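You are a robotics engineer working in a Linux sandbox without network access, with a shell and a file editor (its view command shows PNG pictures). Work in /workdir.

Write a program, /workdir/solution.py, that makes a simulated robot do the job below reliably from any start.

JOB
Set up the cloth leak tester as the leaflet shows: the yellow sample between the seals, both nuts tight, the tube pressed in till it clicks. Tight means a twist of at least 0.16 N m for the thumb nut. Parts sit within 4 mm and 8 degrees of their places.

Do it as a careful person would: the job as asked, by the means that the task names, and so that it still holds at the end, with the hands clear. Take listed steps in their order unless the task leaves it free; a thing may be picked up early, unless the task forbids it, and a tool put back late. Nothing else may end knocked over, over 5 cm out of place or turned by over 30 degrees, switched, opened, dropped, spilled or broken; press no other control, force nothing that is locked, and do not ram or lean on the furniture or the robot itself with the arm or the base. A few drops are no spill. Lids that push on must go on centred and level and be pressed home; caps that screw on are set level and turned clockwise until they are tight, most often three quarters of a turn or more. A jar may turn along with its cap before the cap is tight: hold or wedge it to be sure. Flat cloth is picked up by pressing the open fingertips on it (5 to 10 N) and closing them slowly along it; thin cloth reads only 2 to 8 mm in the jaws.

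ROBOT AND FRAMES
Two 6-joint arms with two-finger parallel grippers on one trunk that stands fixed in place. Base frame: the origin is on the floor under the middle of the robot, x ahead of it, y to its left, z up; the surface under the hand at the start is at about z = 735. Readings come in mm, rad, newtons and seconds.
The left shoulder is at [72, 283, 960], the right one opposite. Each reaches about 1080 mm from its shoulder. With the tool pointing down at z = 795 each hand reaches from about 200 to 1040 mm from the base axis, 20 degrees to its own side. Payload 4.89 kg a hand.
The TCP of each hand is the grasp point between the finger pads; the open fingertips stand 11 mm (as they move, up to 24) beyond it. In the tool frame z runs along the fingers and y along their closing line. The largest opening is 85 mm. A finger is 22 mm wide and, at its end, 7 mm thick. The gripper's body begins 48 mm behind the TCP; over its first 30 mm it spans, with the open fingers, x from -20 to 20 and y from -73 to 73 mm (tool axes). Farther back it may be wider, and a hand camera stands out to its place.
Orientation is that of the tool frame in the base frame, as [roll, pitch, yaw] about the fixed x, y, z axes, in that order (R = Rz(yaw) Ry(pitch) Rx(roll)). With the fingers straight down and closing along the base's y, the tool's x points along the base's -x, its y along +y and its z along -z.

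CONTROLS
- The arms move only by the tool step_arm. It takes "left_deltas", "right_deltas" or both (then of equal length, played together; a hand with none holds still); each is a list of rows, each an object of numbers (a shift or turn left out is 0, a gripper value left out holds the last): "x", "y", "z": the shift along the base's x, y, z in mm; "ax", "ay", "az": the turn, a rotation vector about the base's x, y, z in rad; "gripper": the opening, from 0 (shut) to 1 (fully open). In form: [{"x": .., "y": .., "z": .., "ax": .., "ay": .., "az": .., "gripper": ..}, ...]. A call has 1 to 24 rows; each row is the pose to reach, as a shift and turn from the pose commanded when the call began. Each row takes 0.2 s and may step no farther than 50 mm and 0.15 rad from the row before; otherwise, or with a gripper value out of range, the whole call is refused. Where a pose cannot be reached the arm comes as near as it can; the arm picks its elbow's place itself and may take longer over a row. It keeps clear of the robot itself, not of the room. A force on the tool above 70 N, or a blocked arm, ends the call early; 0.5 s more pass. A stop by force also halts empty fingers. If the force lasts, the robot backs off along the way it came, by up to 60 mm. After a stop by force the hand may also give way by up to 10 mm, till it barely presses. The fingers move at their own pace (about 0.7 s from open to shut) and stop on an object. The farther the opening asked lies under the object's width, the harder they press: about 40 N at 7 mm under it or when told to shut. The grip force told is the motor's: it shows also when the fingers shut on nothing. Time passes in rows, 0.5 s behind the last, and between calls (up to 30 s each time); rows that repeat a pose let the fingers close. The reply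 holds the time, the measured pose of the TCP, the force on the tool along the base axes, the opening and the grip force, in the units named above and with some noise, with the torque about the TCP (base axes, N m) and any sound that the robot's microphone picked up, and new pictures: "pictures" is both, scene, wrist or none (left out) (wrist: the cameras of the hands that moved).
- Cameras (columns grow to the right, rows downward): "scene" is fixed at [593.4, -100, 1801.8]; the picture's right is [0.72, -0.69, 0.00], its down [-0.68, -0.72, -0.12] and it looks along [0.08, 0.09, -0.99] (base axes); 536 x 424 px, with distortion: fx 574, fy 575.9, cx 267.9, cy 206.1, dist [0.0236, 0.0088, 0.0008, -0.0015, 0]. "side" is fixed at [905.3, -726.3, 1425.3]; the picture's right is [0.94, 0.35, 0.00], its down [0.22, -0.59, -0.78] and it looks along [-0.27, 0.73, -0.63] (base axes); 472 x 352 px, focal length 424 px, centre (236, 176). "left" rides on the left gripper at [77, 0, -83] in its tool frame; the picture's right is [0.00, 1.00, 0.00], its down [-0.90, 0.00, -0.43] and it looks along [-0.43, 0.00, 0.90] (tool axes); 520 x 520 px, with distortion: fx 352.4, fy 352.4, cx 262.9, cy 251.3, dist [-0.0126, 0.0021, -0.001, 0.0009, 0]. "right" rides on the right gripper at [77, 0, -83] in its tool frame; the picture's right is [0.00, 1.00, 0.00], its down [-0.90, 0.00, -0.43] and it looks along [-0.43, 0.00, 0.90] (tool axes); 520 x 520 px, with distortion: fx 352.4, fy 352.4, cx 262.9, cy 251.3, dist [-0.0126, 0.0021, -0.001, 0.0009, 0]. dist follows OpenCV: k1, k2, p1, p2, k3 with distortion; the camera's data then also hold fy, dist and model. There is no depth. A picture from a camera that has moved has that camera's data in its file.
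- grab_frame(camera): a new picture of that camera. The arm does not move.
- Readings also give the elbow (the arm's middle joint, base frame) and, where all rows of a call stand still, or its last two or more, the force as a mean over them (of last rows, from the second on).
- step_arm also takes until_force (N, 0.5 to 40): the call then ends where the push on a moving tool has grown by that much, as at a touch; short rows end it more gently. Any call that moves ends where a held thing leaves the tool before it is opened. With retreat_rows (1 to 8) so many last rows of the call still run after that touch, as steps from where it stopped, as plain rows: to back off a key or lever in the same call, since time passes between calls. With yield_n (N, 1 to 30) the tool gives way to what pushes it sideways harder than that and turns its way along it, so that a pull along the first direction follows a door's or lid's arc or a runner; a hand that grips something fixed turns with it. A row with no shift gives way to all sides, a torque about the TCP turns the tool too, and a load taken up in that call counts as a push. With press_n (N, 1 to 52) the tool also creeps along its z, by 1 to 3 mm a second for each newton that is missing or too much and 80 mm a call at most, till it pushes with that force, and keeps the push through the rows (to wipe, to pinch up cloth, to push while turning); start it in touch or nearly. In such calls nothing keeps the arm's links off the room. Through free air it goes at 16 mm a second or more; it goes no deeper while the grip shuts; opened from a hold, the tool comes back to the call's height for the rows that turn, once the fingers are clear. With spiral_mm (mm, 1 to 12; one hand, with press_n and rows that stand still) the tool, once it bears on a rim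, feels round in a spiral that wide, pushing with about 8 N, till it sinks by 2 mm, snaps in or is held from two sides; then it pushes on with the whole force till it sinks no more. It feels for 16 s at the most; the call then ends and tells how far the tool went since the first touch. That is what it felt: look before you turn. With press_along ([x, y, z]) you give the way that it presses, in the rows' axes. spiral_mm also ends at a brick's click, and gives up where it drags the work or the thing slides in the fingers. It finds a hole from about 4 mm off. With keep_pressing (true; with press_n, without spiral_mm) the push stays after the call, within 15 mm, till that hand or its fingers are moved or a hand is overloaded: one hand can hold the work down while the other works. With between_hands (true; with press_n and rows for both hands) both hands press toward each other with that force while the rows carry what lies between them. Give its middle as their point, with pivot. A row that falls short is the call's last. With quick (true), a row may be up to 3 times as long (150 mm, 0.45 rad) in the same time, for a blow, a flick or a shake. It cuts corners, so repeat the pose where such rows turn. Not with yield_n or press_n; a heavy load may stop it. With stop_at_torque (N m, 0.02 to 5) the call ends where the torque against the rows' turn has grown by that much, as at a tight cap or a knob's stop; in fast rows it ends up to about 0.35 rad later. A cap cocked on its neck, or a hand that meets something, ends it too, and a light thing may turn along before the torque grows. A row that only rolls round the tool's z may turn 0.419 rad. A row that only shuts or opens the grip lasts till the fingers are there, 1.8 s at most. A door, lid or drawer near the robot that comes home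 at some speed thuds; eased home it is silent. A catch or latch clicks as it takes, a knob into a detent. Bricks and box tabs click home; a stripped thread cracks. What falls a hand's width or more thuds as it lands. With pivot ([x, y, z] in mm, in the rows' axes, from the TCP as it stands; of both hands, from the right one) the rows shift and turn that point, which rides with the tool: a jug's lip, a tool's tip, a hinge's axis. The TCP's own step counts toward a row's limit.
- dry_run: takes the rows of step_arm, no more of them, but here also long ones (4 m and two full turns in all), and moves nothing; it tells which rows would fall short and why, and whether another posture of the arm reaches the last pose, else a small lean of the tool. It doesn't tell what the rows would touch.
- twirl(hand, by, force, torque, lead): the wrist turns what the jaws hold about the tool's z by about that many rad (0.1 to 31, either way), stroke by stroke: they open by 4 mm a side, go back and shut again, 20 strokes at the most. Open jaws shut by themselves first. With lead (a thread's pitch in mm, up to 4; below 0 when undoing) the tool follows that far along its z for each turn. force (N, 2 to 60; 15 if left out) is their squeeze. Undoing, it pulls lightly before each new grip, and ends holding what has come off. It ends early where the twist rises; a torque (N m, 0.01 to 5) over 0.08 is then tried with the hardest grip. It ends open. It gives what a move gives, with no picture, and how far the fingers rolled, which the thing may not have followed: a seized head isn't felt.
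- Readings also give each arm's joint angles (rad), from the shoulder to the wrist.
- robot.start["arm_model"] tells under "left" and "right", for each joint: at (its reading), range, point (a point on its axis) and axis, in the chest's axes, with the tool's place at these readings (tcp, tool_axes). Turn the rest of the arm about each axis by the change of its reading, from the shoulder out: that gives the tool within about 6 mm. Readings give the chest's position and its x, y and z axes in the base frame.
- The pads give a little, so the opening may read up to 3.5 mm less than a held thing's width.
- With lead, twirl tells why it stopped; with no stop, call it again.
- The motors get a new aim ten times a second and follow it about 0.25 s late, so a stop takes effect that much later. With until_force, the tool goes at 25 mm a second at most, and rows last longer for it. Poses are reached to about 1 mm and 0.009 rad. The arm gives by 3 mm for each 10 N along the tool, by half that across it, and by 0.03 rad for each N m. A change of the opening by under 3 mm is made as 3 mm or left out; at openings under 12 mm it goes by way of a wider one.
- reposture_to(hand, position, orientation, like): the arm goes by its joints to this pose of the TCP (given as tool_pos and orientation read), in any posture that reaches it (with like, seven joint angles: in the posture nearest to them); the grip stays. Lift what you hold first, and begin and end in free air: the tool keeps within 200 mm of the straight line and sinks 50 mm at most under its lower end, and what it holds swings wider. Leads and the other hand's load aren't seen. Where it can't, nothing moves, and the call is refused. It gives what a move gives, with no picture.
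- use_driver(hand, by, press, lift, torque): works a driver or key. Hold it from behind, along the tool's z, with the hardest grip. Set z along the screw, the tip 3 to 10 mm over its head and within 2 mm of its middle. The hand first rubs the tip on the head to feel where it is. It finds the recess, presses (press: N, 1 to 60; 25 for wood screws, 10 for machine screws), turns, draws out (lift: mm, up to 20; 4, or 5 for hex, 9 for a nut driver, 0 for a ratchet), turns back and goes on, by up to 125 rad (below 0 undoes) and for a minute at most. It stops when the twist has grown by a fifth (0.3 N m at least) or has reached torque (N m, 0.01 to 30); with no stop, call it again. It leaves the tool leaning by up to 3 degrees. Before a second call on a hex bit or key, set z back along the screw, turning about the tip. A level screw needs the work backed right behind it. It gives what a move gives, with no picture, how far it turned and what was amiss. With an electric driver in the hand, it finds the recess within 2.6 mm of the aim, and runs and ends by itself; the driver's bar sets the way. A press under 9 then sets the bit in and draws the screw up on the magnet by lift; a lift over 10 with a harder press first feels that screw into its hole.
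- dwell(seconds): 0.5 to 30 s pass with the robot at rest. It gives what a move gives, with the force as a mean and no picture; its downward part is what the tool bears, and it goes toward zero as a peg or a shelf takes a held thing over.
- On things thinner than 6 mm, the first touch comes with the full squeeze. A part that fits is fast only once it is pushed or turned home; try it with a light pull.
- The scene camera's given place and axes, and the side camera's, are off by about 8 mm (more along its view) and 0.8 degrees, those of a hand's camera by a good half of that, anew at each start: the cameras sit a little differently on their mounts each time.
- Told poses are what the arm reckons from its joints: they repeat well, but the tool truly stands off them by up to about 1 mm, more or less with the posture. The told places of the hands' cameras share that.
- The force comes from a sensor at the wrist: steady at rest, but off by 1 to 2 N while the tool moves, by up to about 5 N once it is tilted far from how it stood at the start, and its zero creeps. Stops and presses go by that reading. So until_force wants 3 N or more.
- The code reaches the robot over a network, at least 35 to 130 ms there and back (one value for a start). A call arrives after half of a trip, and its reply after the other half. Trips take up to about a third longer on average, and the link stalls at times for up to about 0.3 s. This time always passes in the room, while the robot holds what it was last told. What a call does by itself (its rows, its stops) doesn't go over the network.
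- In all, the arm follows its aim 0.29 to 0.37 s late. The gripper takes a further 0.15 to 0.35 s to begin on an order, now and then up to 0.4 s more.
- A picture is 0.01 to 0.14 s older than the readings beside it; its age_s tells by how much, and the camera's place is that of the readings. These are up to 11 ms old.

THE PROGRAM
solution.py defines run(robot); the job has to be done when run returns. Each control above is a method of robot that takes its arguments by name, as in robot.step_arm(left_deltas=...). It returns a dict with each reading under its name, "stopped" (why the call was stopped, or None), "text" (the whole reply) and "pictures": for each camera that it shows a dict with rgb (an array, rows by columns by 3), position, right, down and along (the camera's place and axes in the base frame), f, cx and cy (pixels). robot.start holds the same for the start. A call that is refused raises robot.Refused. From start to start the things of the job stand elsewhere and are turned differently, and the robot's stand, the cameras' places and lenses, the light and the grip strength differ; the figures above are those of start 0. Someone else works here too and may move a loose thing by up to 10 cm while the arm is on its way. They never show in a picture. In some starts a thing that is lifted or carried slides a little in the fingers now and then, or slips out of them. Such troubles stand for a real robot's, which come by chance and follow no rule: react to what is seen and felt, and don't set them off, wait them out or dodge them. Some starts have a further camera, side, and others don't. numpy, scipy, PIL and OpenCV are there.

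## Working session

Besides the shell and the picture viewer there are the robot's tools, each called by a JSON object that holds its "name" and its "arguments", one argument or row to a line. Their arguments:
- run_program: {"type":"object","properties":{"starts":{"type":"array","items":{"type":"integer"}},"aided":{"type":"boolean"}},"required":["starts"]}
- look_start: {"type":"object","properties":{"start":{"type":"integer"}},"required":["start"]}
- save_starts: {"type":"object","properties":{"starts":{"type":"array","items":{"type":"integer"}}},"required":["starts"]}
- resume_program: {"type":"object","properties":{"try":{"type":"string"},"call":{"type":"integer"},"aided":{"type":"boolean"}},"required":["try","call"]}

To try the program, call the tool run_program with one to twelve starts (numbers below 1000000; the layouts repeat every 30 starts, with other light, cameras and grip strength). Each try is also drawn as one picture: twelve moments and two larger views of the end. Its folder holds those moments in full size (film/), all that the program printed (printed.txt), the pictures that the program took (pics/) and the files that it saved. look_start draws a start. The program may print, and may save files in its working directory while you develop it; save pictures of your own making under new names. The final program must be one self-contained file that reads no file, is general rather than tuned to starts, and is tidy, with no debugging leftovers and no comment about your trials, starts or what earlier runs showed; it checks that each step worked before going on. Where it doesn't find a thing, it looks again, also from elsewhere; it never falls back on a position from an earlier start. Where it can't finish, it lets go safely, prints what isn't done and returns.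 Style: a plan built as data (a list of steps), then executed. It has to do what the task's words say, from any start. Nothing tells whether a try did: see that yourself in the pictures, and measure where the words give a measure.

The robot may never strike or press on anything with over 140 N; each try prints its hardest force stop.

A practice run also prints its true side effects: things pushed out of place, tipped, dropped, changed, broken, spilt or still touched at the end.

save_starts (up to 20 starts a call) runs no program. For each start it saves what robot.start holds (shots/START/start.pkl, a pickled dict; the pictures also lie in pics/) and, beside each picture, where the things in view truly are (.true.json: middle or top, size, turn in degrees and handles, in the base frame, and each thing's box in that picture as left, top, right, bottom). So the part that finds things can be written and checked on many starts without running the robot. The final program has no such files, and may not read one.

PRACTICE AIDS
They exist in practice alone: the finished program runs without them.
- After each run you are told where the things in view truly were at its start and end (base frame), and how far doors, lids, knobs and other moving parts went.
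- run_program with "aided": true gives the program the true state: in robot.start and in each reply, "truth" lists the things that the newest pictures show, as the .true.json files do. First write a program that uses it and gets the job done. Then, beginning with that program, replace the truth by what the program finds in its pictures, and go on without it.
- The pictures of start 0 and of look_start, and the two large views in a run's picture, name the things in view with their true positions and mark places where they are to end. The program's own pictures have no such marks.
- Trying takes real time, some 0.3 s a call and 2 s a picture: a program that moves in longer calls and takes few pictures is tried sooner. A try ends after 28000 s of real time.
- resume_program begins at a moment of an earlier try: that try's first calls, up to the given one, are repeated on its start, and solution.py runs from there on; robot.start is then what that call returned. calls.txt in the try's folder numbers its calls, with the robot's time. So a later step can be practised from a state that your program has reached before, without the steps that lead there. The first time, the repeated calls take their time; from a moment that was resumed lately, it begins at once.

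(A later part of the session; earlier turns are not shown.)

```bash
cd /workdir; cat src/30_body.py src/40_vision.py
```

```text
# -------------------------------------------------------------------------------- the robot's body

FULL_OPENING = 85
DOWN = frame(rotation=np.diag([-1, 1, -1]))
CAMERA = frame((77, 0, -83), np.array([[0, 1, 0], [-0.9024, 0, -0.431], [-0.431, 0, 0.9024]]).T)
PADS = Shape(
    [block(11, 3.3, -26, 11, y=side * 45.9) for side in (-1, 1)],
    [line(np.multiply(a, (1, side, 1)), np.multiply(b, (1, side, 1))) for side in (-1, 1) for a, b in (
        ((11, 42.6, 11), (11, 49.2, 11)), ((11, 42.6, 11), (-11, 42.6, 11)), ((11, 42.6, 11), (11, 42.6, -26)),
        ((11, 49.2, 11), (11, 49.2, -26)), ((-11, 42.6, 11), (-11, 42.6, -26)), ((11, 42.6, -26), (-11, 42.6, -26)))],
    (), ("any", np.array([(12, 46, 0), (12, -46, 0)])))


def fingertip(opening):
    """How far the fingertips stand beyond the TCP: the fingers swing forward as they shut."""
    return 11 + 0.95 * (np.sqrt(57.15 ** 2 - (opening / 2 - 4.9) ** 2) - 43)


@lru_cache(maxsize=None)
def finger_shape(opening):
    """The fingers as the hand camera sees them, drawn a little large."""
    inner, tip = opening / 2, fingertip(opening)
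    layers = [(12, -0.5, 9, 37, -1.5), (10, 4, 17, 30, 6), (14, 4, 32, 60, 24), (21, -4, 45, 100, 42)]
    return Shape([block(half, (outside - inside) / 2, tip - back, tip - front, y=y * (inner + (inside + outside) / 2))
                  for half, inside, outside, back, front in layers for y in (-1, 1)])


@lru_cache(maxsize=None)
def hand_balls(opening):
    """Balls (x, y, z, radius) in the tool frame that stand for the fingers, the gripper and its camera."""
    inner, tip = opening / 2, fingertip(opening)
    finger = [(x, inner + y, tip - back, 0) for x in (-11, -4, 4, 11) for y in (0, 7) for back in (0, 8)]
    finger += [(x, inner, tip - back, 0) for x in (-11, 0, 11) for back in (16, 26, 36)]
    finger += [(x, inner + y, tip - back, r) for x in (-5, 5)
               for y, back, r in ((7, 17, 6), (10, 27, 8), (17, 38, 10), (22, 52, 11))]
    finger += [(x, y, z, r) for x in (-10, 10) for y, z, r in
               ((inner + 3, tip - 52, 9), (inner / 2 + 9, -52, 9), (24, -62, 12), (42, -66, 12))]
    finger += [(0, 46 + inner / 4, -66, 17)]
    body = [(x, 0, -60, 12) for x in (-10, 0, 10)] + [(0, y, -102, 38) for y in (-12, 12)]
    body += [(0, 0, z, 43) for z in (-130, -165, -200)] + [(0, 0, -245, 60), (50, 0, -105, 16), (82, 0, -94, 30)]
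    return np.array(finger + [(x, -y, z, r) for x, y, z, r in finger] + body, float)


class Linkage:
    """The kinematics of an arm, elbow up. The left arm is the mirror image of the right one."""

    def __init__(self, model, chest):
        points, axes = np.array(model["point"]) + chest, np.array(model["axis"])
        self.mirror = np.diag([1, np.sign(axes[0][2]), 1, 1])
        self.shoulder, self.origin = points[0], points[0] * np.diag(self.mirror)[:3]
        self.upper = norm(np.cross(points[3] - points[0], axes[1]))
        self.fore = norm(np.cross(points[4] - points[3], axes[1]))
        self.aside = abs((points[5] - points[0]) @ axes[1])
        self.wrist = norm(np.cross(points[6] - points[5], axes[6]))
        self.tool = abs((np.array(model["tcp"]) + chest - points[5]) @ axes[6])
        self.low, self.high = np.delete(np.array(model["range"]), 2, 0).T
        self.low = np.maximum(self.low + 0.08, (-2, -FAR, 0.25, -FAR, 0.45, -FAR))
        self.high = np.minimum(self.high - 0.08, (2, FAR, FAR, FAR, PI - 0.45, FAR))

    def joints(self, poses):
        """The joint angles for a stack of tool poses, and whether each is within easy reach."""
        poses = self.mirror @ poses @ self.mirror
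        x, y, z = (poses[:, :3, 3] - self.tool * poses[:, :3, 2] - self.origin).T
        out = np.sqrt(np.maximum(x * x + y * y - self.aside ** 2, 1))
        pan = np.arctan2(y, x) - np.arctan2(self.aside, out)
        hand = (spun(Z, -pan) @ poses @ DOWN)[:, :3, :3]
        pitch, lean = np.arctan2(hand[:, 0, 2], hand[:, 2, 2]), np.arcsin(np.clip(-hand[:, 1, 2], -1, 1))
        roll = np.arctan2(hand[:, 1, 0], hand[:, 1, 1])
        out, z = out - self.wrist * np.cos(pitch), z + self.wrist * np.sin(pitch)
        stretch = (out * out + z * z - self.upper ** 2 - self.fore ** 2) / (2 * self.upper * self.fore)
        elbow = np.arccos(np.clip(stretch, -1, 1))
        lift = np.arctan2(out, z) - np.arctan2(self.fore * np.sin(elbow), self.upper + self.fore * np.cos(elbow))
        joints = np.c_[pan, lift, elbow, lift + elbow - pitch, PI / 2 - lean, -roll]
        return joints, ((joints > self.low) & (joints < self.high)).all(1)

    def forward(self, joints):
        """The tool poses for a stack of joint angles, and balls that stand for the arm's links."""
        pan, lift, elbow, bend, lean, roll = joints.T
        plane = frame(self.origin) @ spun(Z, pan)
        upper = plane @ spun(Y, lift) @ frame(self.upper * Z)
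        fore = upper @ spun(Y, elbow) @ frame(self.fore * Z)
        wrist = fore @ spun(Y, -bend) @ frame(self.aside * Y)
        tool = wrist @ frame(self.wrist * X) @ spun(X, PI / 2 - lean) @ spun(Z, -roll) @ DOWN @ frame(self.tool * Z)
        links = [(upper, [(0, -137, -back, 62) for back in (0, 100, 200, 300)] + [(0, 0, 0, 68)]),
                 (fore, [(0, 0, -back, 45) for back in (70, 140, 210, 280)] + [(0, -12, 0, 52)]),
                 (wrist, [(0, -65, 0, 45), (-12, 0, 0, 52), (45, 0, 0, 45)])]
        centres = np.concatenate([carry(self.mirror @ link, np.array(balls)[:, :3]) for link, balls in links], 1)
        return self.mirror @ tool @ self.mirror, centres, np.array([b[3] for _, balls in links for b in balls])


# ------------------------------------------------------------------------------------------ vision

MAYBE = 0.3     # agreement with the pictures from which on a guess is worth a closer look
SURE = 0.5      # from which on a thing counts as found
GOOD = 0.66     # and from which on no better guess is looked for

REACHES = (5, 4, 3, 2.5, 2, 2)      # pixels within which edges are sought, round by round

# Colours against the grey of the board: ranges of log(red / green), log(green / blue), log(brightness).
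COLOURS = {
    "red": ((0.55, 3), (-0.3, 0.55), (-1.2, 1.5)),
    "orange": ((0.35, 3), (0.45, 5), (-1.3, 1.5)),
    "yellow": ((-0.1, 0.35), (0.5, 5), (-0.4, 1.5)),
    "brass": ((-0.15, 0.4), (0.3, 5), (-1.2, 1.5)),
    "blue": ((-2, -0.2), (-0.8, -0.05), (-1.3, 0.7)),
    "glass": ((-0.5, -0.03), (-0.3, 0.09), (-0.1, 1.2)),
    "white": ((-0.12, 0.12), (-0.12, 0.18), (0.03, 2)),
    "metal": ((-0.12, 0.12), (-0.15, 0.12), (-0.3, 2)),
    "black": ((-0.35, 0.25), (-0.35, 0.3), (-5, -0.3)),
    "any": ((-9, 9), (-9, 9), (-9, 9)),
    "grey": ((-0.08, 0.08), (-0.08, 0.08), (-0.4, 0.4)),
}


def sample(image, pixels):
    """The image at a 2-D array of pixel places; zero outside of it."""
    return cv2.remap(image, np.asarray(pixels, np.float32), None, cv2.INTER_LINEAR)


def doubled(directions):
    """Directions at twice their angle, so that opposite ones come out the same."""
    x, y = directions.T
    return np.c_[x * x - y * y, 2 * x * y]


class View:
    """One picture, freed of its distortion. `mount` is the camera's offset from its told place."""

    def __init__(self, picture, board=None, mount=np.eye(4), tool=None, fingers=None):
        axes = np.array([picture["right"], picture["down"], picture["along"]], float).T
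        self.told = frame(picture["position"], turn(turn_of(axes))) if tool is None else tool @ CAMERA
        self.picture, self.board, self.mount, self.fingers = picture, board, mount, fingers
        self.lens = np.array([[picture["f"], 0, picture["cx"]],
                              [0, picture.get("fy", picture["f"]), picture["cy"]], [0, 0, 1]], float)
        rgb = np.asarray(picture["rgb"], np.float32)
        self.size = np.array(rgb.shape[1::-1])
        bent = cv2.initUndistortRectifyMap(self.lens, np.array(picture.get("dist", [0] * 5), float), None,
                                           self.lens, tuple(map(int, self.size)), cv2.CV_32FC1)
        self.image = cv2.GaussianBlur(cv2.remap(rgb, *bent, cv2.INTER_CUBIC, borderMode=cv2.BORDER_REPLICATE),
                                      (0, 0), 0.7)
        self.painted = {}

    @property
    def pose(self):
        return self.told @ self.mount

    @property
    def eye(self):
        return self.pose[:3, 3]

    @property
    def matrix(self):
        return self.lens @ inverse(self.pose)[:3]

    def project(self, points):
        matrix = self.matrix
        rays = points @ matrix[:, :3].T + matrix[:, 3]
        return rays[..., :2] / np.maximum(rays[..., 2:], 1e-3)

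    def shows(self, points, others=()):
        pixels = self.project(points)
        seen = ((pixels > 4) & (pixels < self.size - 5)).all(-1)
        for thing in [*others, self.fingers]:
            if thing is not None and seen.any():
                seen[seen] = ~thing.hides(points[seen], self.eye)
        return seen

    def outline(self, thing):
        """Points on the thing's outline, their pixels, and the directions across the outline there."""
        rows = thing.shape.outline(carry(inverse(thing.pose), [self.eye])[0])
        points = carry(thing.pose, rows[:, :3])
        pixels = self.project(points)
        along = unit(self.project(points + 0.1 * rows[:, 3:] @ thing.pose[:3, :3].T) - pixels)
        return points, pixels, np.c_[-along[:, 1], along[:, 0]]

    def edges(self, thing, others, reach):
        """Pairs the thing's outline with the nearest clear edges within `reach` pixels.

        Gives the points, the directions across, how far off the edges lie, and how clear they are.
        """
        points, pixels, across = self.outline(thing)
        seen = self.shows(points, others)
        points, pixels, across = points[seen], pixels[seen], across[seen]
        if not len(points):
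            return points, across, np.zeros(0), np.zeros(0)
        steps = np.arange(-reach - 1, reach + 1.1, 0.5)
        track = pixels[:, None] + steps[:, None] * across[:, None]
        along = (across[:, ::-1] * (1, -1))[:, None]
        profile = sum(sample(self.image, track + side * along) for side in (-1.2, 0, 1.2)) / 3
        slope = norm(profile[:, 2:] - profile[:, :-2])
        before, here, after, steps = slope[:, :-2], slope[:, 1:-1], slope[:, 2:], steps[2:-2]
        clear = np.where((here > before) & (here >= after), here ** 2 / (here ** 2 + thing.shape.contrast ** 2), 0)
        best = np.arange(len(points)), (clear * np.exp(-1.2 * (steps / reach) ** 2)).argmax(1)
        bow = np.minimum(before[best] - 2 * here[best] + after[best], -1e-6)
        off = steps[best[1]] + np.clip(0.25 * (before[best] - after[best]) / bow, -0.5, 0.5)
        return points, across, off, clear[best]

    @cached_property
    def free(self):
        """1 where the picture is not covered by the fingers."""
        coarse = self.size // 4
        pixels = grid(np.arange(coarse[1]), np.arange(coarse[0]))[:, ::-1] * 4 + 1.5
        rays = np.c_[pixels, np.ones(len(pixels))] @ inverse(self.lens).T
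        free = self.shows(carry(self.pose, 400 * rays)).reshape(coarse[::-1]).astype(np.float32)
        return cv2.resize(cv2.erode(free, np.ones((3, 3))), tuple(map(int, self.size)))

    @cached_property
    def grain(self):
        """For each pixel the direction of the edge there (as a doubled angle), and whether it is free."""
        dx, dy = (cv2.Sobel(self.image, -1, *order, scale=1 / 8) for order in ((1, 0), (0, 1)))
        xx, xy, yy = (dx * dx).sum(2), (dx * dy).sum(2), (dy * dy).sum(2)
        grain = cv2.GaussianBlur(np.dstack([xx - yy, 2 * xy]) / (xx + yy + 6 ** 2)[..., None], (0, 0), 0.8)
        return np.dstack([grain * self.free[..., None], self.free])

    @cached_property
    def tones(self):
        """The picture's colours against the board's grey, or against its own middle tone."""
        logs = np.log(np.maximum(self.image, 0) + 6)
        tones = np.dstack([logs[..., 0] - logs[..., 1], logs[..., 1] - logs[..., 2], logs.mean(2)])
        found = tones[::8, ::8].reshape(-1, 3)
        found = found[found[:, :2].sum(1) < np.percentile(found[:, :2].sum(1), 50)]
        if self.board is not None:
            points = carry(self.board, grid(np.arange(-405, 410, 10), np.arange(-150, 155, 10), [0]))
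            points = points[self.shows(points)]
            if len(points) > 60:
                found = sample(tones, self.project(points)[None])[0]
        return tones - np.median(found, 0)

    def colour(self, name):
        """For each pixel how well it has that colour, from 0 to 1."""
        if name not in self.painted:
            low, high = np.array(COLOURS[name], np.float32).T
            inside = np.minimum(self.tones - low, high - self.tones) / np.float32([0.08, 0.08, 0.2])
            share = inside.min(2) + 0.5
            if name == "glass":     # it takes on the colour of what is behind it, but shows as a bluer stripe
                redness = cv2.GaussianBlur(self.tones[..., 0], (0, 0), 2)
                stripe = cv2.morphologyEx(redness, cv2.MORPH_BLACKHAT, np.ones((51, 51), np.uint8))
                share = np.maximum(np.maximum(share, 0.1), (stripe - 0.025) / 0.04)
            self.painted[name] = np.clip(share, 0, 1) * self.free
        return self.painted[name]

    def paint(self, thing):
        """The points on the thing that face the camera and should have its telling colour."""
        points = carry(thing.pose, thing.shape.paint[1])
        return points[~thing.hides(points, self.eye)]


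def best_of(guesses):
    return max((guess for guess in guesses if guess), key=lambda guess: guess.match, default=None)


def fit(thing, views, doubt, others=(), axes=np.eye(3), reaches=REACHES):
    """The thing at the pose that best suits the pictures.

    `doubt` is how far its present pose may be off: three shifts and three turns, along `axes`.
    """
    basis = np.kron(np.eye(2), axes)
    trust = basis @ np.diag(1 / np.square(doubt)) @ basis.T
    gone = np.zeros(6)
    for reach in reaches:
        normal, rest = trust.copy(), -trust @ gone
        for view in views:
            points, across, off, clear = view.edges(thing, others, reach)
            pull = np.stack([((view.project(points + 0.1 * axis) - view.project(points)) * across).sum(1) / 0.1
                             for axis in (X, Y, Z)], 1)
            rows = np.c_[pull, np.cross(points - thing.middle, pull)]
            weight = clear / (1 + (off / (0.3 * reach)) ** 2) ** 2
            normal += rows.T @ (rows * weight[:, None])
            rest += rows.T @ (off * weight)
        step = np.linalg.solve(normal, rest)
        thing, gone = thing.nudged(step), gone + step
    return replace(thing, match=agreement(thing, views, others), views=views)


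def agreement(thing, views, others=()):
    """How well the thing at its pose agrees with the pictures, by outline and colour, from 0 to 1."""
    hits, tints = [np.zeros(8)], [np.full(2, 0.5)]
    for view in views:
        points, across, off, clear = view.edges(thing, others, 2)
        if len(points):
            grain = sample(view.grain, (view.project(points) + off[:, None] * across)[None])[0]
            aligned = np.where(grain[:, 2] < 0.5, 1, (unit(grain[:, :2]) * doubled(across)).sum(1))
            hits.append(np.minimum(1.5 * clear, 1) * np.exp(-(off / 1.5) ** 2) * np.clip(2 * aligned - 0.7, 0, 1))
        points = view.paint(thing)
        pixels = view.project(points[view.shows(points, others)])
        if len(pixels):
            free = sample(view.free, pixels[None])[0] > 0.9
            tints.append(sample(view.colour(thing.shape.paint[0]), pixels[None])[0][free])
    return np.concatenate(hits).mean() * min(1, 0.4 + 1.2 * np.concatenate(tints).mean())


def scan(thing, views, shifts):
    """How much the pictures speak for the thing at each of the shifts from its pose."""
    def spread(view, points, moves):
        """For each move a row with the pixel columns of the moved points, and one with their pixel rows."""
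        fixed = np.float32(view.matrix @ np.c_[points, np.ones(len(points))].T)
        x, y, depth = fixed[:, None] + np.float32(view.matrix[:, :3] @ moves.T)[..., None]
        depth = np.maximum(depth, 1)
        return x / depth, y / depth, cv2.INTER_LINEAR

    if len(shifts) > 20000:
        return np.concatenate([scan(thing, views, half) for half in np.array_split(shifts, 2)])
    middle = thing.middle + shifts.mean(0)
    views = [view for view in views if (np.abs(view.project(middle) - view.size / 2) < view.size * 0.7).all()]
    edge, tint, count, area = np.zeros((4, len(shifts)))
    for view in views:
        points = view.paint(thing)
        if len(points):
            pixels = spread(view, points[::1 + len(points) // 16], shifts)
            tint += cv2.remap(view.colour(thing.shape.paint[0]), *pixels).mean(1)
            area += cv2.remap(view.free, *pixels).mean(1)
    tint = (tint + 0.02) / (area + 0.05)
    likely = tint > 0.15
    for view in views if likely.any() else ():
        points, _, across = view.outline(thing)
        few = slice(None, None, 1 + len(points) // 90)
        grain = cv2.remap(view.grain, *spread(view, points[few], shifts[likely]))
        weights = np.c_[doubled(across[few]), np.zeros(grain.shape[1])]
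        edge[likely] += grain.reshape(len(grain), -1) @ np.float32(weights.ravel() / len(weights))
        count[likely] += grain[..., 2].mean(1)
    return edge / (count + 0.25) * np.minimum(1, 0.3 + 1.2 * tint)


def seek(thing, views, shifts, doubt, others=(), axes=np.eye(3), turns=((0, 0, 0),), reaches=(4, 3, 2.5, 2, 2)):
    """The thing fitted to the pictures, starting from the best of these shifts and turns along `axes`."""
    shifts = shifts @ axes.T
    starts = [thing.nudged(np.r_[0, 0, 0, axes @ step]) for step in turns]
    scores = np.array([scan(start, views, shifts) for start in starts]) - 1e-5 * norm(shifts)
    which, shift = np.unravel_index(scores.argmax(), scores.shape)
    return fit(thing.at(shifted(starts[which].pose, shifts[shift])), views, doubt, others, axes, reaches)


def calibrate(base, views, mount, others):
    """Finds how the hand camera sits, and with it the base's pose, from views of the base and of the pads.

    Each view is first matched by itself. Sets `mount` and gives the base's pose.
    """
    blurred = {**views[0].picture, "rgb": np.mean([view.picture["rgb"] for view in views], 0)}
    hand = View(blurred, mount=mount, tool=np.eye(4))
    pads = seek(Thing("pads", PADS, np.eye(4)), [hand], grid(span(13, 0.5), span(13, 0.5), span(12, 3)),
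                (2, 2, 4, 0.01, 0.01, 0.01), axes=CAMERA[:3, :3])
    shifts = grid(span(20, 1), span(20, 1), span(8, 8))
    alone = [seek(base, [view], shifts, (5, 5, 8, 0.02, 0.02, 0.03), others) for view in views]
    sightings = []
    for view, thing in [(hand, pads)] + list(zip(views, alone)):
        points, across, off, clear = view.edges(thing, () if view is hand else others, 2)
        if thing.match > SURE:
            sightings.append((view, carry(inverse(thing.pose), points), view.project(points) + off[:, None] * across,
                              across * clear[:, None]))
    if len(sightings) < 5:
        raise Trouble("the base does not show well enough to calibrate the camera")
    heading = np.arctan2(base.pose[1, 0], base.pose[0, 0])

    def misfit(values):
        mount[:] = frame(values[:3], turn(values[3:6] / 400))
        pose = frame(base.pose[:3, 3] + values[6:9], turn((heading + values[9] / 400) * Z))
        errors = [((view.project(points if view is hand else carry(pose, points)) - pixels) * across).sum(1)
                  for view, points, pixels, across in sightings]
        return np.r_[np.concatenate(errors), values[:6] / 5], pose

    errors, pose = misfit(least_squares(lambda values: misfit(values)[0], np.zeros(10), loss="soft_l1", f_scale=0.5).x)
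    if np.median(np.abs(errors)) > 0.6:
        raise Trouble("the views of the base do not agree")
    return pose


def find_board(views, height):
    """The rough pose of the work board, from the colours on it in pictures that may be partly covered."""
    pitch = 6
    xs, ys = np.arange(-300, 1700, pitch), np.arange(-1400, 1000, pitch)
    floor = grid(xs, ys, [height + 12]).reshape(len(xs), len(ys), 3)
    marks = {"grey": [(0, 0, *BOARD_HALF)], "blue": [(0, 20, 85, 55)], "yellow": [(-330, 105, 20, 20)],
             "red": [(-245, 105, 22, 22), (-160, 105, 22, 22)]}
    maps = {name: np.max([sample(view.colour(name), view.project(floor)) for view in views], 0) for name in marks}
    window = span(80 * pitch, pitch)
    best = (-FAR, None)
    for yaw in np.radians(np.arange(-180, 180, 2.5)):
        local = grid(window, window) @ turn(yaw * Z)[:2, :2]
        score = 0
        for name, boxes in marks.items():
            inside, around = (np.any([(np.abs(local - box[:2]) < np.add(box[2:], margin)).all(1) for box in boxes], 0)
                              for margin in (0, 30))
            around &= ~inside
            kernel = (inside / inside.sum() - 0.7 * around / around.sum()).reshape(len(window), -1)
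            weight = 1 if name in ("grey", "blue") else 0.5
            score = score + weight * cv2.matchTemplate(maps[name], kernel.astype(np.float32), cv2.TM_CCORR)
        i, j = np.unravel_index(score.argmax(), score.shape)
        if score[i, j] > best[0]:
            best = score[i, j], frame((xs[i + 80], ys[j + 80], height), turn(yaw * Z))
    return best[1]
```

```bash
cd /workdir; cat src/50_world.py src/60_arm.py
```

```text
# ------------------------------------------------------------------------- what is where, as known

# How far a pose may be off before it is fitted: three shifts and three turns.
RESTING = (4, 4, 0.6, 0.006, 0.006, 0.1)
LEANING = (5, 5, 5, 0.25, 0.25, 0.25)
SEATED = (1.5, 1.5, 1, 0.004, 0.004, 0.01)
STANDING = (1, 1, 0.5, 0.0005, 0.0005, 0.003)
FLANKED = (2, 2, 0.6, 0.004, 0.004, 0.03)
GRIPPED = (1, 0.3, 0.4, 0.004, 0.015, 0.004)
SLID = (2, 0.3, 2, 0.004, 0.05, 0.02)
TILTS = grid(span(0.6, 0.2), span(0.6, 0.2), [0])
# How a part may have moved in the fingers: not at all, a little, or much. Swings, slides, and the doubt after them.
SLIDES = [([0], [0], GRIPPED), (span(0.08, 0.008), span(6.4, 0.4), GRIPPED), (span(0.6, 0.05), span(16, 0.8), SLID)]


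class World:
    """The furniture and the last seen poses of the base and the parts."""

    def __init__(self):
        self.board = np.eye(4)
        self.things = {}
        self.lost = {}      # where the parts that have gone astray were last known to be
        self.sounds = []

    @property
    def base(self):
        return self.things["base"]

    def lose(self, thing):
        self.things.pop(thing.name, None)
        self.lost[thing.name] = thing.middle

    def others(self, name=None):
        return [thing for thing in self.things.values() if thing.name != name]

    def obstacles(self, name=None):
        fixtures = [Thing("furniture", FURNITURE, self.board), Thing("holders", HOLDERS, self.board),
                    Thing("leaflet", LEAFLET, self.board @ LEAFLET_ON_BOARD), Thing("trunk", TRUNK, np.eye(4))]
        return fixtures + self.others(name)

    def spot(self, x, y, z=0):
        return carry(self.board, [(x, y, z)])[0]

    def ground(self, points, name=None):
        """The height of the table, the board or the plate that lies under each of the points."""
        heights = np.full(len(points), self.board[2, 3] - BOARD_THICK)
        for thing in self.obstacles(name)[:1] + [thing for thing in self.others(name) if not thing.shape.round]:
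            _, _, z, half_x, half_y, half_z = thing.shape.solids[0, :6]
            over = (np.abs(carry(inverse(thing.pose), points)[:, :2]) < (half_x, half_y)).all(1)
            heights[over] = np.maximum(heights[over], thing.pose[2, 3] + z + half_z)
        return heights

    def room(self, points, name=None):
        """How much bare board there is round each of the points, as seen from above."""
        local = carry(inverse(self.board), points) * (1, 1, 0) + 12 * Z
        to_edge = (BOARD_HALF + 25 - np.abs(local[..., :2])).min(-1)
        return np.min([to_edge] + [thing.distance(carry(self.board, local)) for thing in self.obstacles(name)[1:]], 0)

    def is_possible(self, thing, overlap=3.5):
        """Whether the thing would be over the table and clear of all else that is known."""
        furniture, _, *obstacles = self.obstacles(thing.name)
        points = np.vstack([carry(thing.pose, thing.shape.hull), thing.middle])
        under = np.r_[thing.middle[:2], self.board[2, 3] - 3 * BOARD_THICK]
        twins = [other for other in obstacles if other.shape is thing.shape]
        return (furniture.distance(under[None])[0] < -5
                and not any(twin.is_near(thing.middle, thing.shape.half.min() / 2) for twin in twins)
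                and all(other.distance(points).min() > -overlap for other in obstacles))

    def exposure(self, thing, views):
        """The largest share of the thing that a view shows against the table, and not against its own colour."""
        furniture, _, leaflet = self.obstacles()[:3]
        masks = [leaflet] + [other for other in self.others(thing.name) if other.shape.paint[0] == thing.shape.paint[0]]
        shares = [0]
        for view in views:
            points = view.paint(thing)
            if len(points):
                beyond = points + 400 * unit(points - view.eye)
                shares.append((view.shows(beyond, masks) & furniture.hides(beyond, view.eye)).mean())
        return max(shares)

    def refine(self, thing, views):
        """The thing fitted as it rests; or leaning on something, where that suits the pictures better."""
        others = self.others(thing.name)
        resting = seek(thing.settled, views, grid(span(7, 0.7), span(7, 0.7), [0]), RESTING, others)
        starts = [resting] if apart(thing.pose, thing.settled.pose)[1] < 0.02 else [resting, thing]
        guesses = [fit(start, views, LEANING, others, reaches=(8, 6, 5, 4, 3, 2.5, 2, 2)) for start in starts]
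        if best_of([resting, *guesses]).match < GOOD:
            shifts = grid(span(9, 1.5), span(9, 1.5), span(10, 2))
            guesses.append(seek(thing, views, shifts, LEANING, others, turns=TILTS))
        leaning = best_of(guesses)
        return leaning if leaning.match > resting.match + 0.07 else resting

    def rests(self, shape, tilts, turns):
        """Poses in which the shape rests at these tilts, with its middle over the origin."""
        for tilt, share in product(tilts, np.arange(turns) / turns):
            level = tilt in (0, PI)
            if share == 0 or not (level and shape.round):
                yaw = share * (PI if level or shape.reversible else 2 * PI)
                yield shape.grounded(self.board @ spun(Z, yaw) @ spun(Y, tilt))

    def search(self, name, shape, views, around=None, radius=0, any_way=False, shun=(), tile=60):
        """Looks for a thing all over the table, or round a point. Gives the best guess, if there is one."""
        middle = self.spot(0, 0) if around is None else around
        pitch = np.clip(1.5 * min(norm(view.eye - middle) / view.lens[0, 0] for view in views), 1, 2.2)
        square = grid(*[np.arange(-tile / 2, tile / 2, pitch)] * 2, [0])
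        tiles = [carry(self.board, spot + square) for spot in grid(span(600, tile), 80 + span(300, tile), [0])]
        if around is not None:
            tiles = [places[norm(places[:, :2] - around[:2]) < radius] for places in tiles]
        tiles = [np.c_[places[:, :2], self.ground(places, name)] for places in tiles if len(places)]
        guesses = []
        rests = self.rests(shape, (0,) + shape.fallen, 24) if any_way else self.rests(shape, [0], 1)
        for rest, lift, places in product(rests, (0, RAIL_HEIGHT) if shape.flat else (0,), tiles):
            thing = Thing(name, shape, shifted(rest, places[0] + lift * Z))
            score = scan(thing, views, places - places[0])
            guesses.append((score.max(), thing.at(shifted(thing.pose, places[score.argmax()] - places[0]))))
        chosen = []
        for score, thing in sorted(guesses, key=lambda guess: -guess[0])[:200]:
            rivals = sum(norm(other.middle - thing.middle) < 25 for other in chosen)
            is_new = rivals < 3 and all(norm(thing.middle - place) > 25 for place in shun)
            if (score > 0.12 and len(chosen) < 8 and is_new and self.is_possible(thing, 12 if shape.flat else 6)
                    and self.exposure(thing, views) > 0.3):
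                chosen.append(thing)
        chosen = list(filter(self.is_possible, (self.refine(thing, views) for thing in chosen)))
        for thing in chosen:
            thing.match *= min(1, self.exposure(thing, views) / 0.6)
            thing.match -= 0.1 * (thing.tilt > 3)       # overturned, it shows only some of its upright edges
        return best_of(chosen)

    def find(self, name, shape, views, around=None, radius=0, shun=()):
        """The best guess at the thing, upright or fallen, if there is one worth the name."""
        thing = self.search(name, shape, views, around, radius, shun=shun)
        if thing and thing.match < 0.8:
            thing = best_of([thing, self.search(name, shape, views, thing.middle, 45, True, shun)])
        if not thing or thing.match < SURE + 0.08:
            thing = best_of([thing, self.search(name, shape, views, around, radius, True, shun)])
        return thing if thing and thing.match > MAYBE else None

    def free_rests(self, thing, rest):
        """Poses in which the thing can be put down, resting so, on bare board in front of the tester."""
        spots = carry(self.board, grid(span(360, 30), np.arange(-120, 91, 30), [0]))
        room = self.room(spots, thing.name) - norm(thing.shape.half)
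        spots = spots[np.argsort(norm(spots - self.spot(0, -80)) - 12 * np.minimum(room, 45))[:3]]
        turned = spun(Z, np.radians(np.arange(0, 360, 30))) @ rest
        return np.concatenate([shifted(turned, spot) for spot in spots])

# ------------------------------------------------------------------------------------------ motion

TUCKED = np.array([0, -0.5, 1.9, 1.4, PI / 2, 0])
PARKED = np.array([-1.75, -0.1, 0.95, 0.85, PI / 2, 0])
HEADROOM = 165      # the empty hand stays this high over the board, clear even of what was moved unseen
LOW_CARRY = 50      # a part is carried this low where the way is clear, so that it cannot fall far


def pointing(yaw, tilt=0):
    """Fingers down and leaning by `tilt` toward the heading `yaw`, with the camera behind them."""
    return spun(Z, yaw) @ spun(Y, -tilt) @ DOWN


def blend(start, end, shares):
    shares = np.asarray(shares)[:, None]
    rotation = turn(shares * turn_of(end[:3, :3] @ start[:3, :3].T)) @ start[:3, :3]
    return frame(start[:3, 3] + shares * (end[:3, 3] - start[:3, 3]), rotation)


def eased(length):
    """Shares of a way of so many full rows, with gentle first and last rows."""
    speeds = np.ones(int(np.ceil(length)) + 2)
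    speeds[[0, -2, -1]] = 0.5, 0.5, 0.2
    speeds = np.r_[speeds, [0.15]]
    return np.cumsum(speeds) / speeds.sum()


def through(poses, pace):
    """Rows that lead from the first pose through the others, by at most `pace` mm a row."""
    legs = []
    for start, end in zip(poses, poses[1:]):
        distance, angle = apart(start, end)
        count = max(int(np.ceil(max(distance / pace, angle / 0.05) - 0.05)), 1)
        legs.append(blend(start, end, np.arange(1, count + 1) / count))
    return np.concatenate(legs)


class Arm:
    """One arm with its gripper and camera. Every move starts from the pose that was last measured."""

    def __init__(self, robot, side, world):
        self.robot, self.side, self.world = robot, side, world
        self.reply = robot.start
        self.linkage = Linkage(robot.start["arm_model"][side], np.array(robot.start["chest position"]))
        self.mount = np.eye(4)
        self.load = None        # the thing in the fingers, with its pose in the tool frame
        self.is_calibrated, self.is_fit = False, True
        _, (centres,), radii = self.linkage.forward(PARKED[None])
        balls = [*zip(centres, radii + 30), (self.linkage.shoulder, 130)]
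        mirrored = Shape([barrel(r, z - r, z + r, x=x, y=-y) for (x, y, z), r in balls])
        self.neighbour = Thing("parked arm", mirrored, np.eye(4))

    def read(self, name):
        return np.array(self.reply[f"{self.side}_{name}"], float)

    @property
    def pose(self):
        return frame(self.read("tool_pos"), Rotation.from_euler("xyz", self.read("orientation")).as_matrix())

    @property
    def joints(self):
        return np.delete(self.read("joint angles"), 2)

    @property
    def opening(self):
        return int(np.clip(np.round(self.read("width")), 0, FULL_OPENING))

    @property
    def held(self):
        return self.load.at(self.pose @ self.load.pose)

    @property
    def is_gripping(self):
        return self.read("grasp_force") > 2

    def command(self, control, **arguments):
        try:
            self.reply = getattr(self.robot, control)(**arguments)
        except self.robot.Refused as refusal:
            raise Trouble(f"{control} was refused: {refusal}") from refusal
        self.world.sounds += [line for line in self.reply["text"].splitlines() if line.startswith("heard")]
        if self.load and (not self.is_gripping or "left the tool" in (self.reply["stopped"] or "")):
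            dropped, self.load = self.held, None
            self.world.lose(dropped)
            raise Trouble(f"the {dropped.name} slipped out of the fingers")
        return self.reply

    def rows(self, poses, opening=None):
        here, rows = self.pose, []
        for pose in poses:
            change = np.r_[pose[:3, 3] - here[:3, 3], turn_of(pose[:3, :3] @ here[:3, :3].T)]
            rows.append(dict(zip(("x", "y", "z", "ax", "ay", "az"), map(float, change))))
            if opening is not None:
                rows[-1]["gripper"] = float(np.clip(opening / FULL_OPENING, 0, 1))
        return {f"{self.side}_deltas": rows}

    def play(self, poses, opening=None, **options):
        """Runs through the poses. Tells why it stopped early, if it did."""
        for part in np.array_split(poses, -(-len(poses) // 24)):
            if self.command("step_arm", **self.rows(part, opening), **options)["stopped"]:
                return self.reply["stopped"]
            if "press_n" not in options and apart(self.pose, part[-1])[0] > 9:
                return "the arm fell short"
        return None

    def glide(self, pose, pace=25, opening=None, **options):
        """Goes straight to the pose, by at most `pace` mm a row. Tells why it stopped early, if it did."""
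        distance, angle = apart(self.pose, pose)
        return self.play(blend(self.pose, pose, eased(max(distance / pace, angle / 0.1))), opening, **options)

    def rest(self, opening=None, rows=3, **options):
        """Stands still, so that the arm settles and the fingers get to their opening."""
        return self.play([self.pose] * rows, opening, **options)

    def rise(self, height):
        """Goes straight up by that much, or as far as the arm reaches."""
        poses = shifted(self.pose, np.outer(np.linspace(0, height, 13), Z))
        return self.glide(poses[max(np.append(self.linkage.joints(poses)[1], False).argmin() - 1, 0)], 10)

    def look(self):
        self.rest(rows=1, pictures="wrist")
        fingers = Thing("fingers", finger_shape(self.opening), self.pose)
        return View(self.reply["pictures"][self.side], self.world.board, self.mount, self.pose, fingers)

    def gaps(self, joints, opening, obstacles, load=None, reach=30):
        """For each row of joint angles, the gaps from the balls of arm, hand and load to the obstacles."""
        tools, centres, radii = self.linkage.forward(joints)
        balls = hand_balls(int(opening))
        if load is not None:
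            hull = carry(load.pose, load.shape.hull)
            balls = np.vstack([balls, np.c_[hull, np.zeros(len(hull))]])
        centres, radii = np.concatenate([centres, carry(tools, balls[:, :3])], 1), np.r_[radii, balls[:, 3]]
        gaps = np.full(centres.shape[:2], float(reach))
        radii = np.broadcast_to(radii, gaps.shape)
        for thing in [*obstacles, self.neighbour]:
            near = thing.is_near(centres, radii + reach)
            gaps[near] = np.minimum(gaps[near], thing.distance(centres[near]) - radii[near])
        return gaps, radii[0]

    def rate(self, lanes, openings, obstacles):
        """What it costs to lead the hand along each lane of poses; infinite where that cannot be done."""
        joints, within = self.linkage.joints(lanes.reshape(-1, 4, 4))
        joints, costs = joints.reshape(len(lanes), -1, 6), np.full(len(lanes), np.inf)
        able = within.reshape(len(lanes), -1).all(1) & (np.ptp(joints, axis=1).max(1) < 1)
        if able.any():
            joints = joints[able]
            strain = np.maximum(0.6 - joints[..., 2].min(1), 0) + np.maximum(np.abs(joints[:, 0, 5]) - 2.6, 0) / 2
            strain += 0.9 * angle_between(lanes[able, 0, :3, 2], -Z) ** 3
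            costs[able] = strain + 0.03 * np.abs(joints[:, -1] - self.joints).max(1)
            for opening, stops in zip(openings, (joints, joints[:, :1])):
                gaps, radii = self.gaps(stops.reshape(-1, 6), opening, obstacles, reach=16)
                gaps = gaps.reshape(len(joints), -1, len(radii)).min(1)
                crowding = np.exp(-np.maximum(gaps, 0) / np.where(radii > 0, 5, 1.5))
                costs[able] += np.where(gaps.min(1) > 0.5, 0.15 * crowding.max(1) + 0.002 * crowding.sum(1), np.inf)
        return costs

    def climb(self, joints, height, draw_in=0):
        """Joint angles that lead straight up until hand and load are that high, and then toward the shoulder."""
        pose = self.linkage.forward(joints[None])[0][0]
        points = hand_balls(0)[:, :3]
        if self.load:
            points = np.vstack([points, carry(self.load.pose, self.load.shape.hull)])
        inward = unit((self.linkage.shoulder - pose[:3, 3]) * (1, 1, 0))
        ups = np.linspace(0, max(height - carry(pose, points)[:, 2].min(), 0), 7)[1:]
        steps = [joints]
        for up, least in [(up, 0) for up in ups] + [(ups[-1], least) for least in range(50, draw_in, 50)]:
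            choices, within = self.linkage.joints(shifted(pose, up * Z + np.outer(np.arange(least, 300, 5), inward)))
            steps += list(choices[within & (np.abs(choices[:, 5] - joints[5]) < 1)][:1])
        return steps

    def route(self, goal, opening):
        """Joint angles, close together, that lead to the goal over whatever is or may be on the table."""
        start, board = self.linkage.joints(self.pose[None])[0][0], self.world.board[2, 3]
        heights = board + np.arange(LOW_CARRY if self.load else HEADROOM, 480, 30)
        tucks = [TUCKED + end * (1, 0, 0, 0, 0, 1) for end in (start, goal)]
        routes = [[start, goal]] if apart(*self.linkage.forward(np.array([start, goal]))[0])[0] < 60 else []
        if np.abs([start, goal] - PARKED).max(1).min() > 0.1:
            routes += [self.climb(start, height) + self.climb(goal, height)[::-1] for height in heights]
        routes += [self.climb(start, board + 270, draw_in) + tucks + self.climb(goal, board + 270, draw_in)[::-1]
                   for draw_in in (0, 200)]
        obstacles = self.world.obstacles(self.load and self.load.name)
        best = (-FAR, None)
        for route in routes:
            legs = zip(route, route[1:])
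            path = np.vstack([np.linspace(a, b, 2 + int(np.abs(a - b).max() / 0.015)) for a, b in legs])
            gaps = self.gaps(path, opening, obstacles, self.load)[0].min(1)
            gone = np.r_[0, np.cumsum(np.abs(np.diff(path, axis=0)).max(1))]
            wanted = np.minimum(22, np.minimum(gaps[0] - 2 + 40 * gone, gaps[-1] - 2 + 40 * (gone[-1] - gone)))
            if (gaps - wanted).min() >= 0:
                return path
            if gaps.min() > min(3, gaps[0] - 2, gaps[-1] - 2):
                best = max(best, ((gaps - wanted).min(), path), key=lambda pair: pair[0])
        if best[1] is None:
            raise NoWay("there is no clear way for the arm")
        return best[1]

    def travel(self, goal, opening=None):
        """Goes through free air to a tool pose or to joint angles."""
        if goal.ndim == 2:
            (goal,), (within,) = self.linkage.joints(goal[None])
            if not within:
                raise NoWay("a pose is out of reach")
        path = self.route(goal, max(self.opening, opening or 0))
        poses = self.linkage.forward(path)[0]
        distances, angles = apart(poses[1:], poses[:-1])
        lengths = np.r_[0, np.cumsum(np.maximum(distances / (20 if self.load else 42), angles / 0.125) + 1e-9)]
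        path = np.stack([np.interp(eased(lengths[-1]) * lengths[-1], lengths, joint) for joint in path.T], 1)
        stopped = self.play(self.linkage.forward(path)[0], opening)
        if stopped:
            raise Trouble(f"the arm was stopped on its way: {stopped}")

    def convey(self, goal):
        """Carries the load to a tool pose: as far as it can low and over bare board, and only then up and in."""
        start, end = self.held.middle, self.load.at(goal @ self.load.pose).middle
        low = self.world.board[2, 3] + LOW_CARRY - carry(goal @ self.load.pose, self.load.shape.hull)[:, 2].min()
        shifts = grid(span(150, 30), span(150, 30), [min(low, 0)])
        corners, risk = [start, end + shifts, end + shifts * (1, 1, 0), end], 0
        for a, b, weight in zip(corners, corners[1:], (1, 2, 2)):
            room = self.world.room(np.linspace(a + 0 * b, b + 0 * a, 20), self.load.name) - self.load.shape.half[1]
            risk = risk + weight * norm(b - a) * (1 + 5 * np.clip(1.3 - room / 35, 0, 1).mean(0))
        gates, within = self.linkage.joints(shifted(goal, shifts))
        within &= self.gaps(gates, self.opening, self.world.obstacles(self.load.name), self.load)[0].min(1) > 22
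        best = np.where(within, risk, np.inf).argmin()
        if within[best] and norm(end - start) > 130 and norm(shifts[best]) > 40:
            with suppress(NoWay):
                self.travel(gates[best])
        self.travel(goal)

    def outlook(self, target, distance, wish):
        """Joint angles at which the camera looks at the target, turned as nearly as wished as it can be."""
        tools = pointing(*grid(np.radians(np.arange(0, 360, 10)), np.radians(np.arange(-40, 51, 5))).T)
        tools[:, :3, 3] = target - carry(tools @ CAMERA, [distance * unit(np.array([0, -0.15, 1]))])[:, 0]
        joints, within = self.linkage.joints(tools)
        costs = apart(tools, wish)[1] + 0.02 * np.abs(joints - self.joints).max(1)
        choices = joints[[i for i in np.argsort(costs) if within[i]][:200]]
        if len(choices):
            choices = choices[self.gaps(choices, FULL_OPENING, self.world.obstacles())[0].min(1) > 25]
        if not len(choices):
            raise NoWay("the camera cannot be brought there")
        return choices[0]
```

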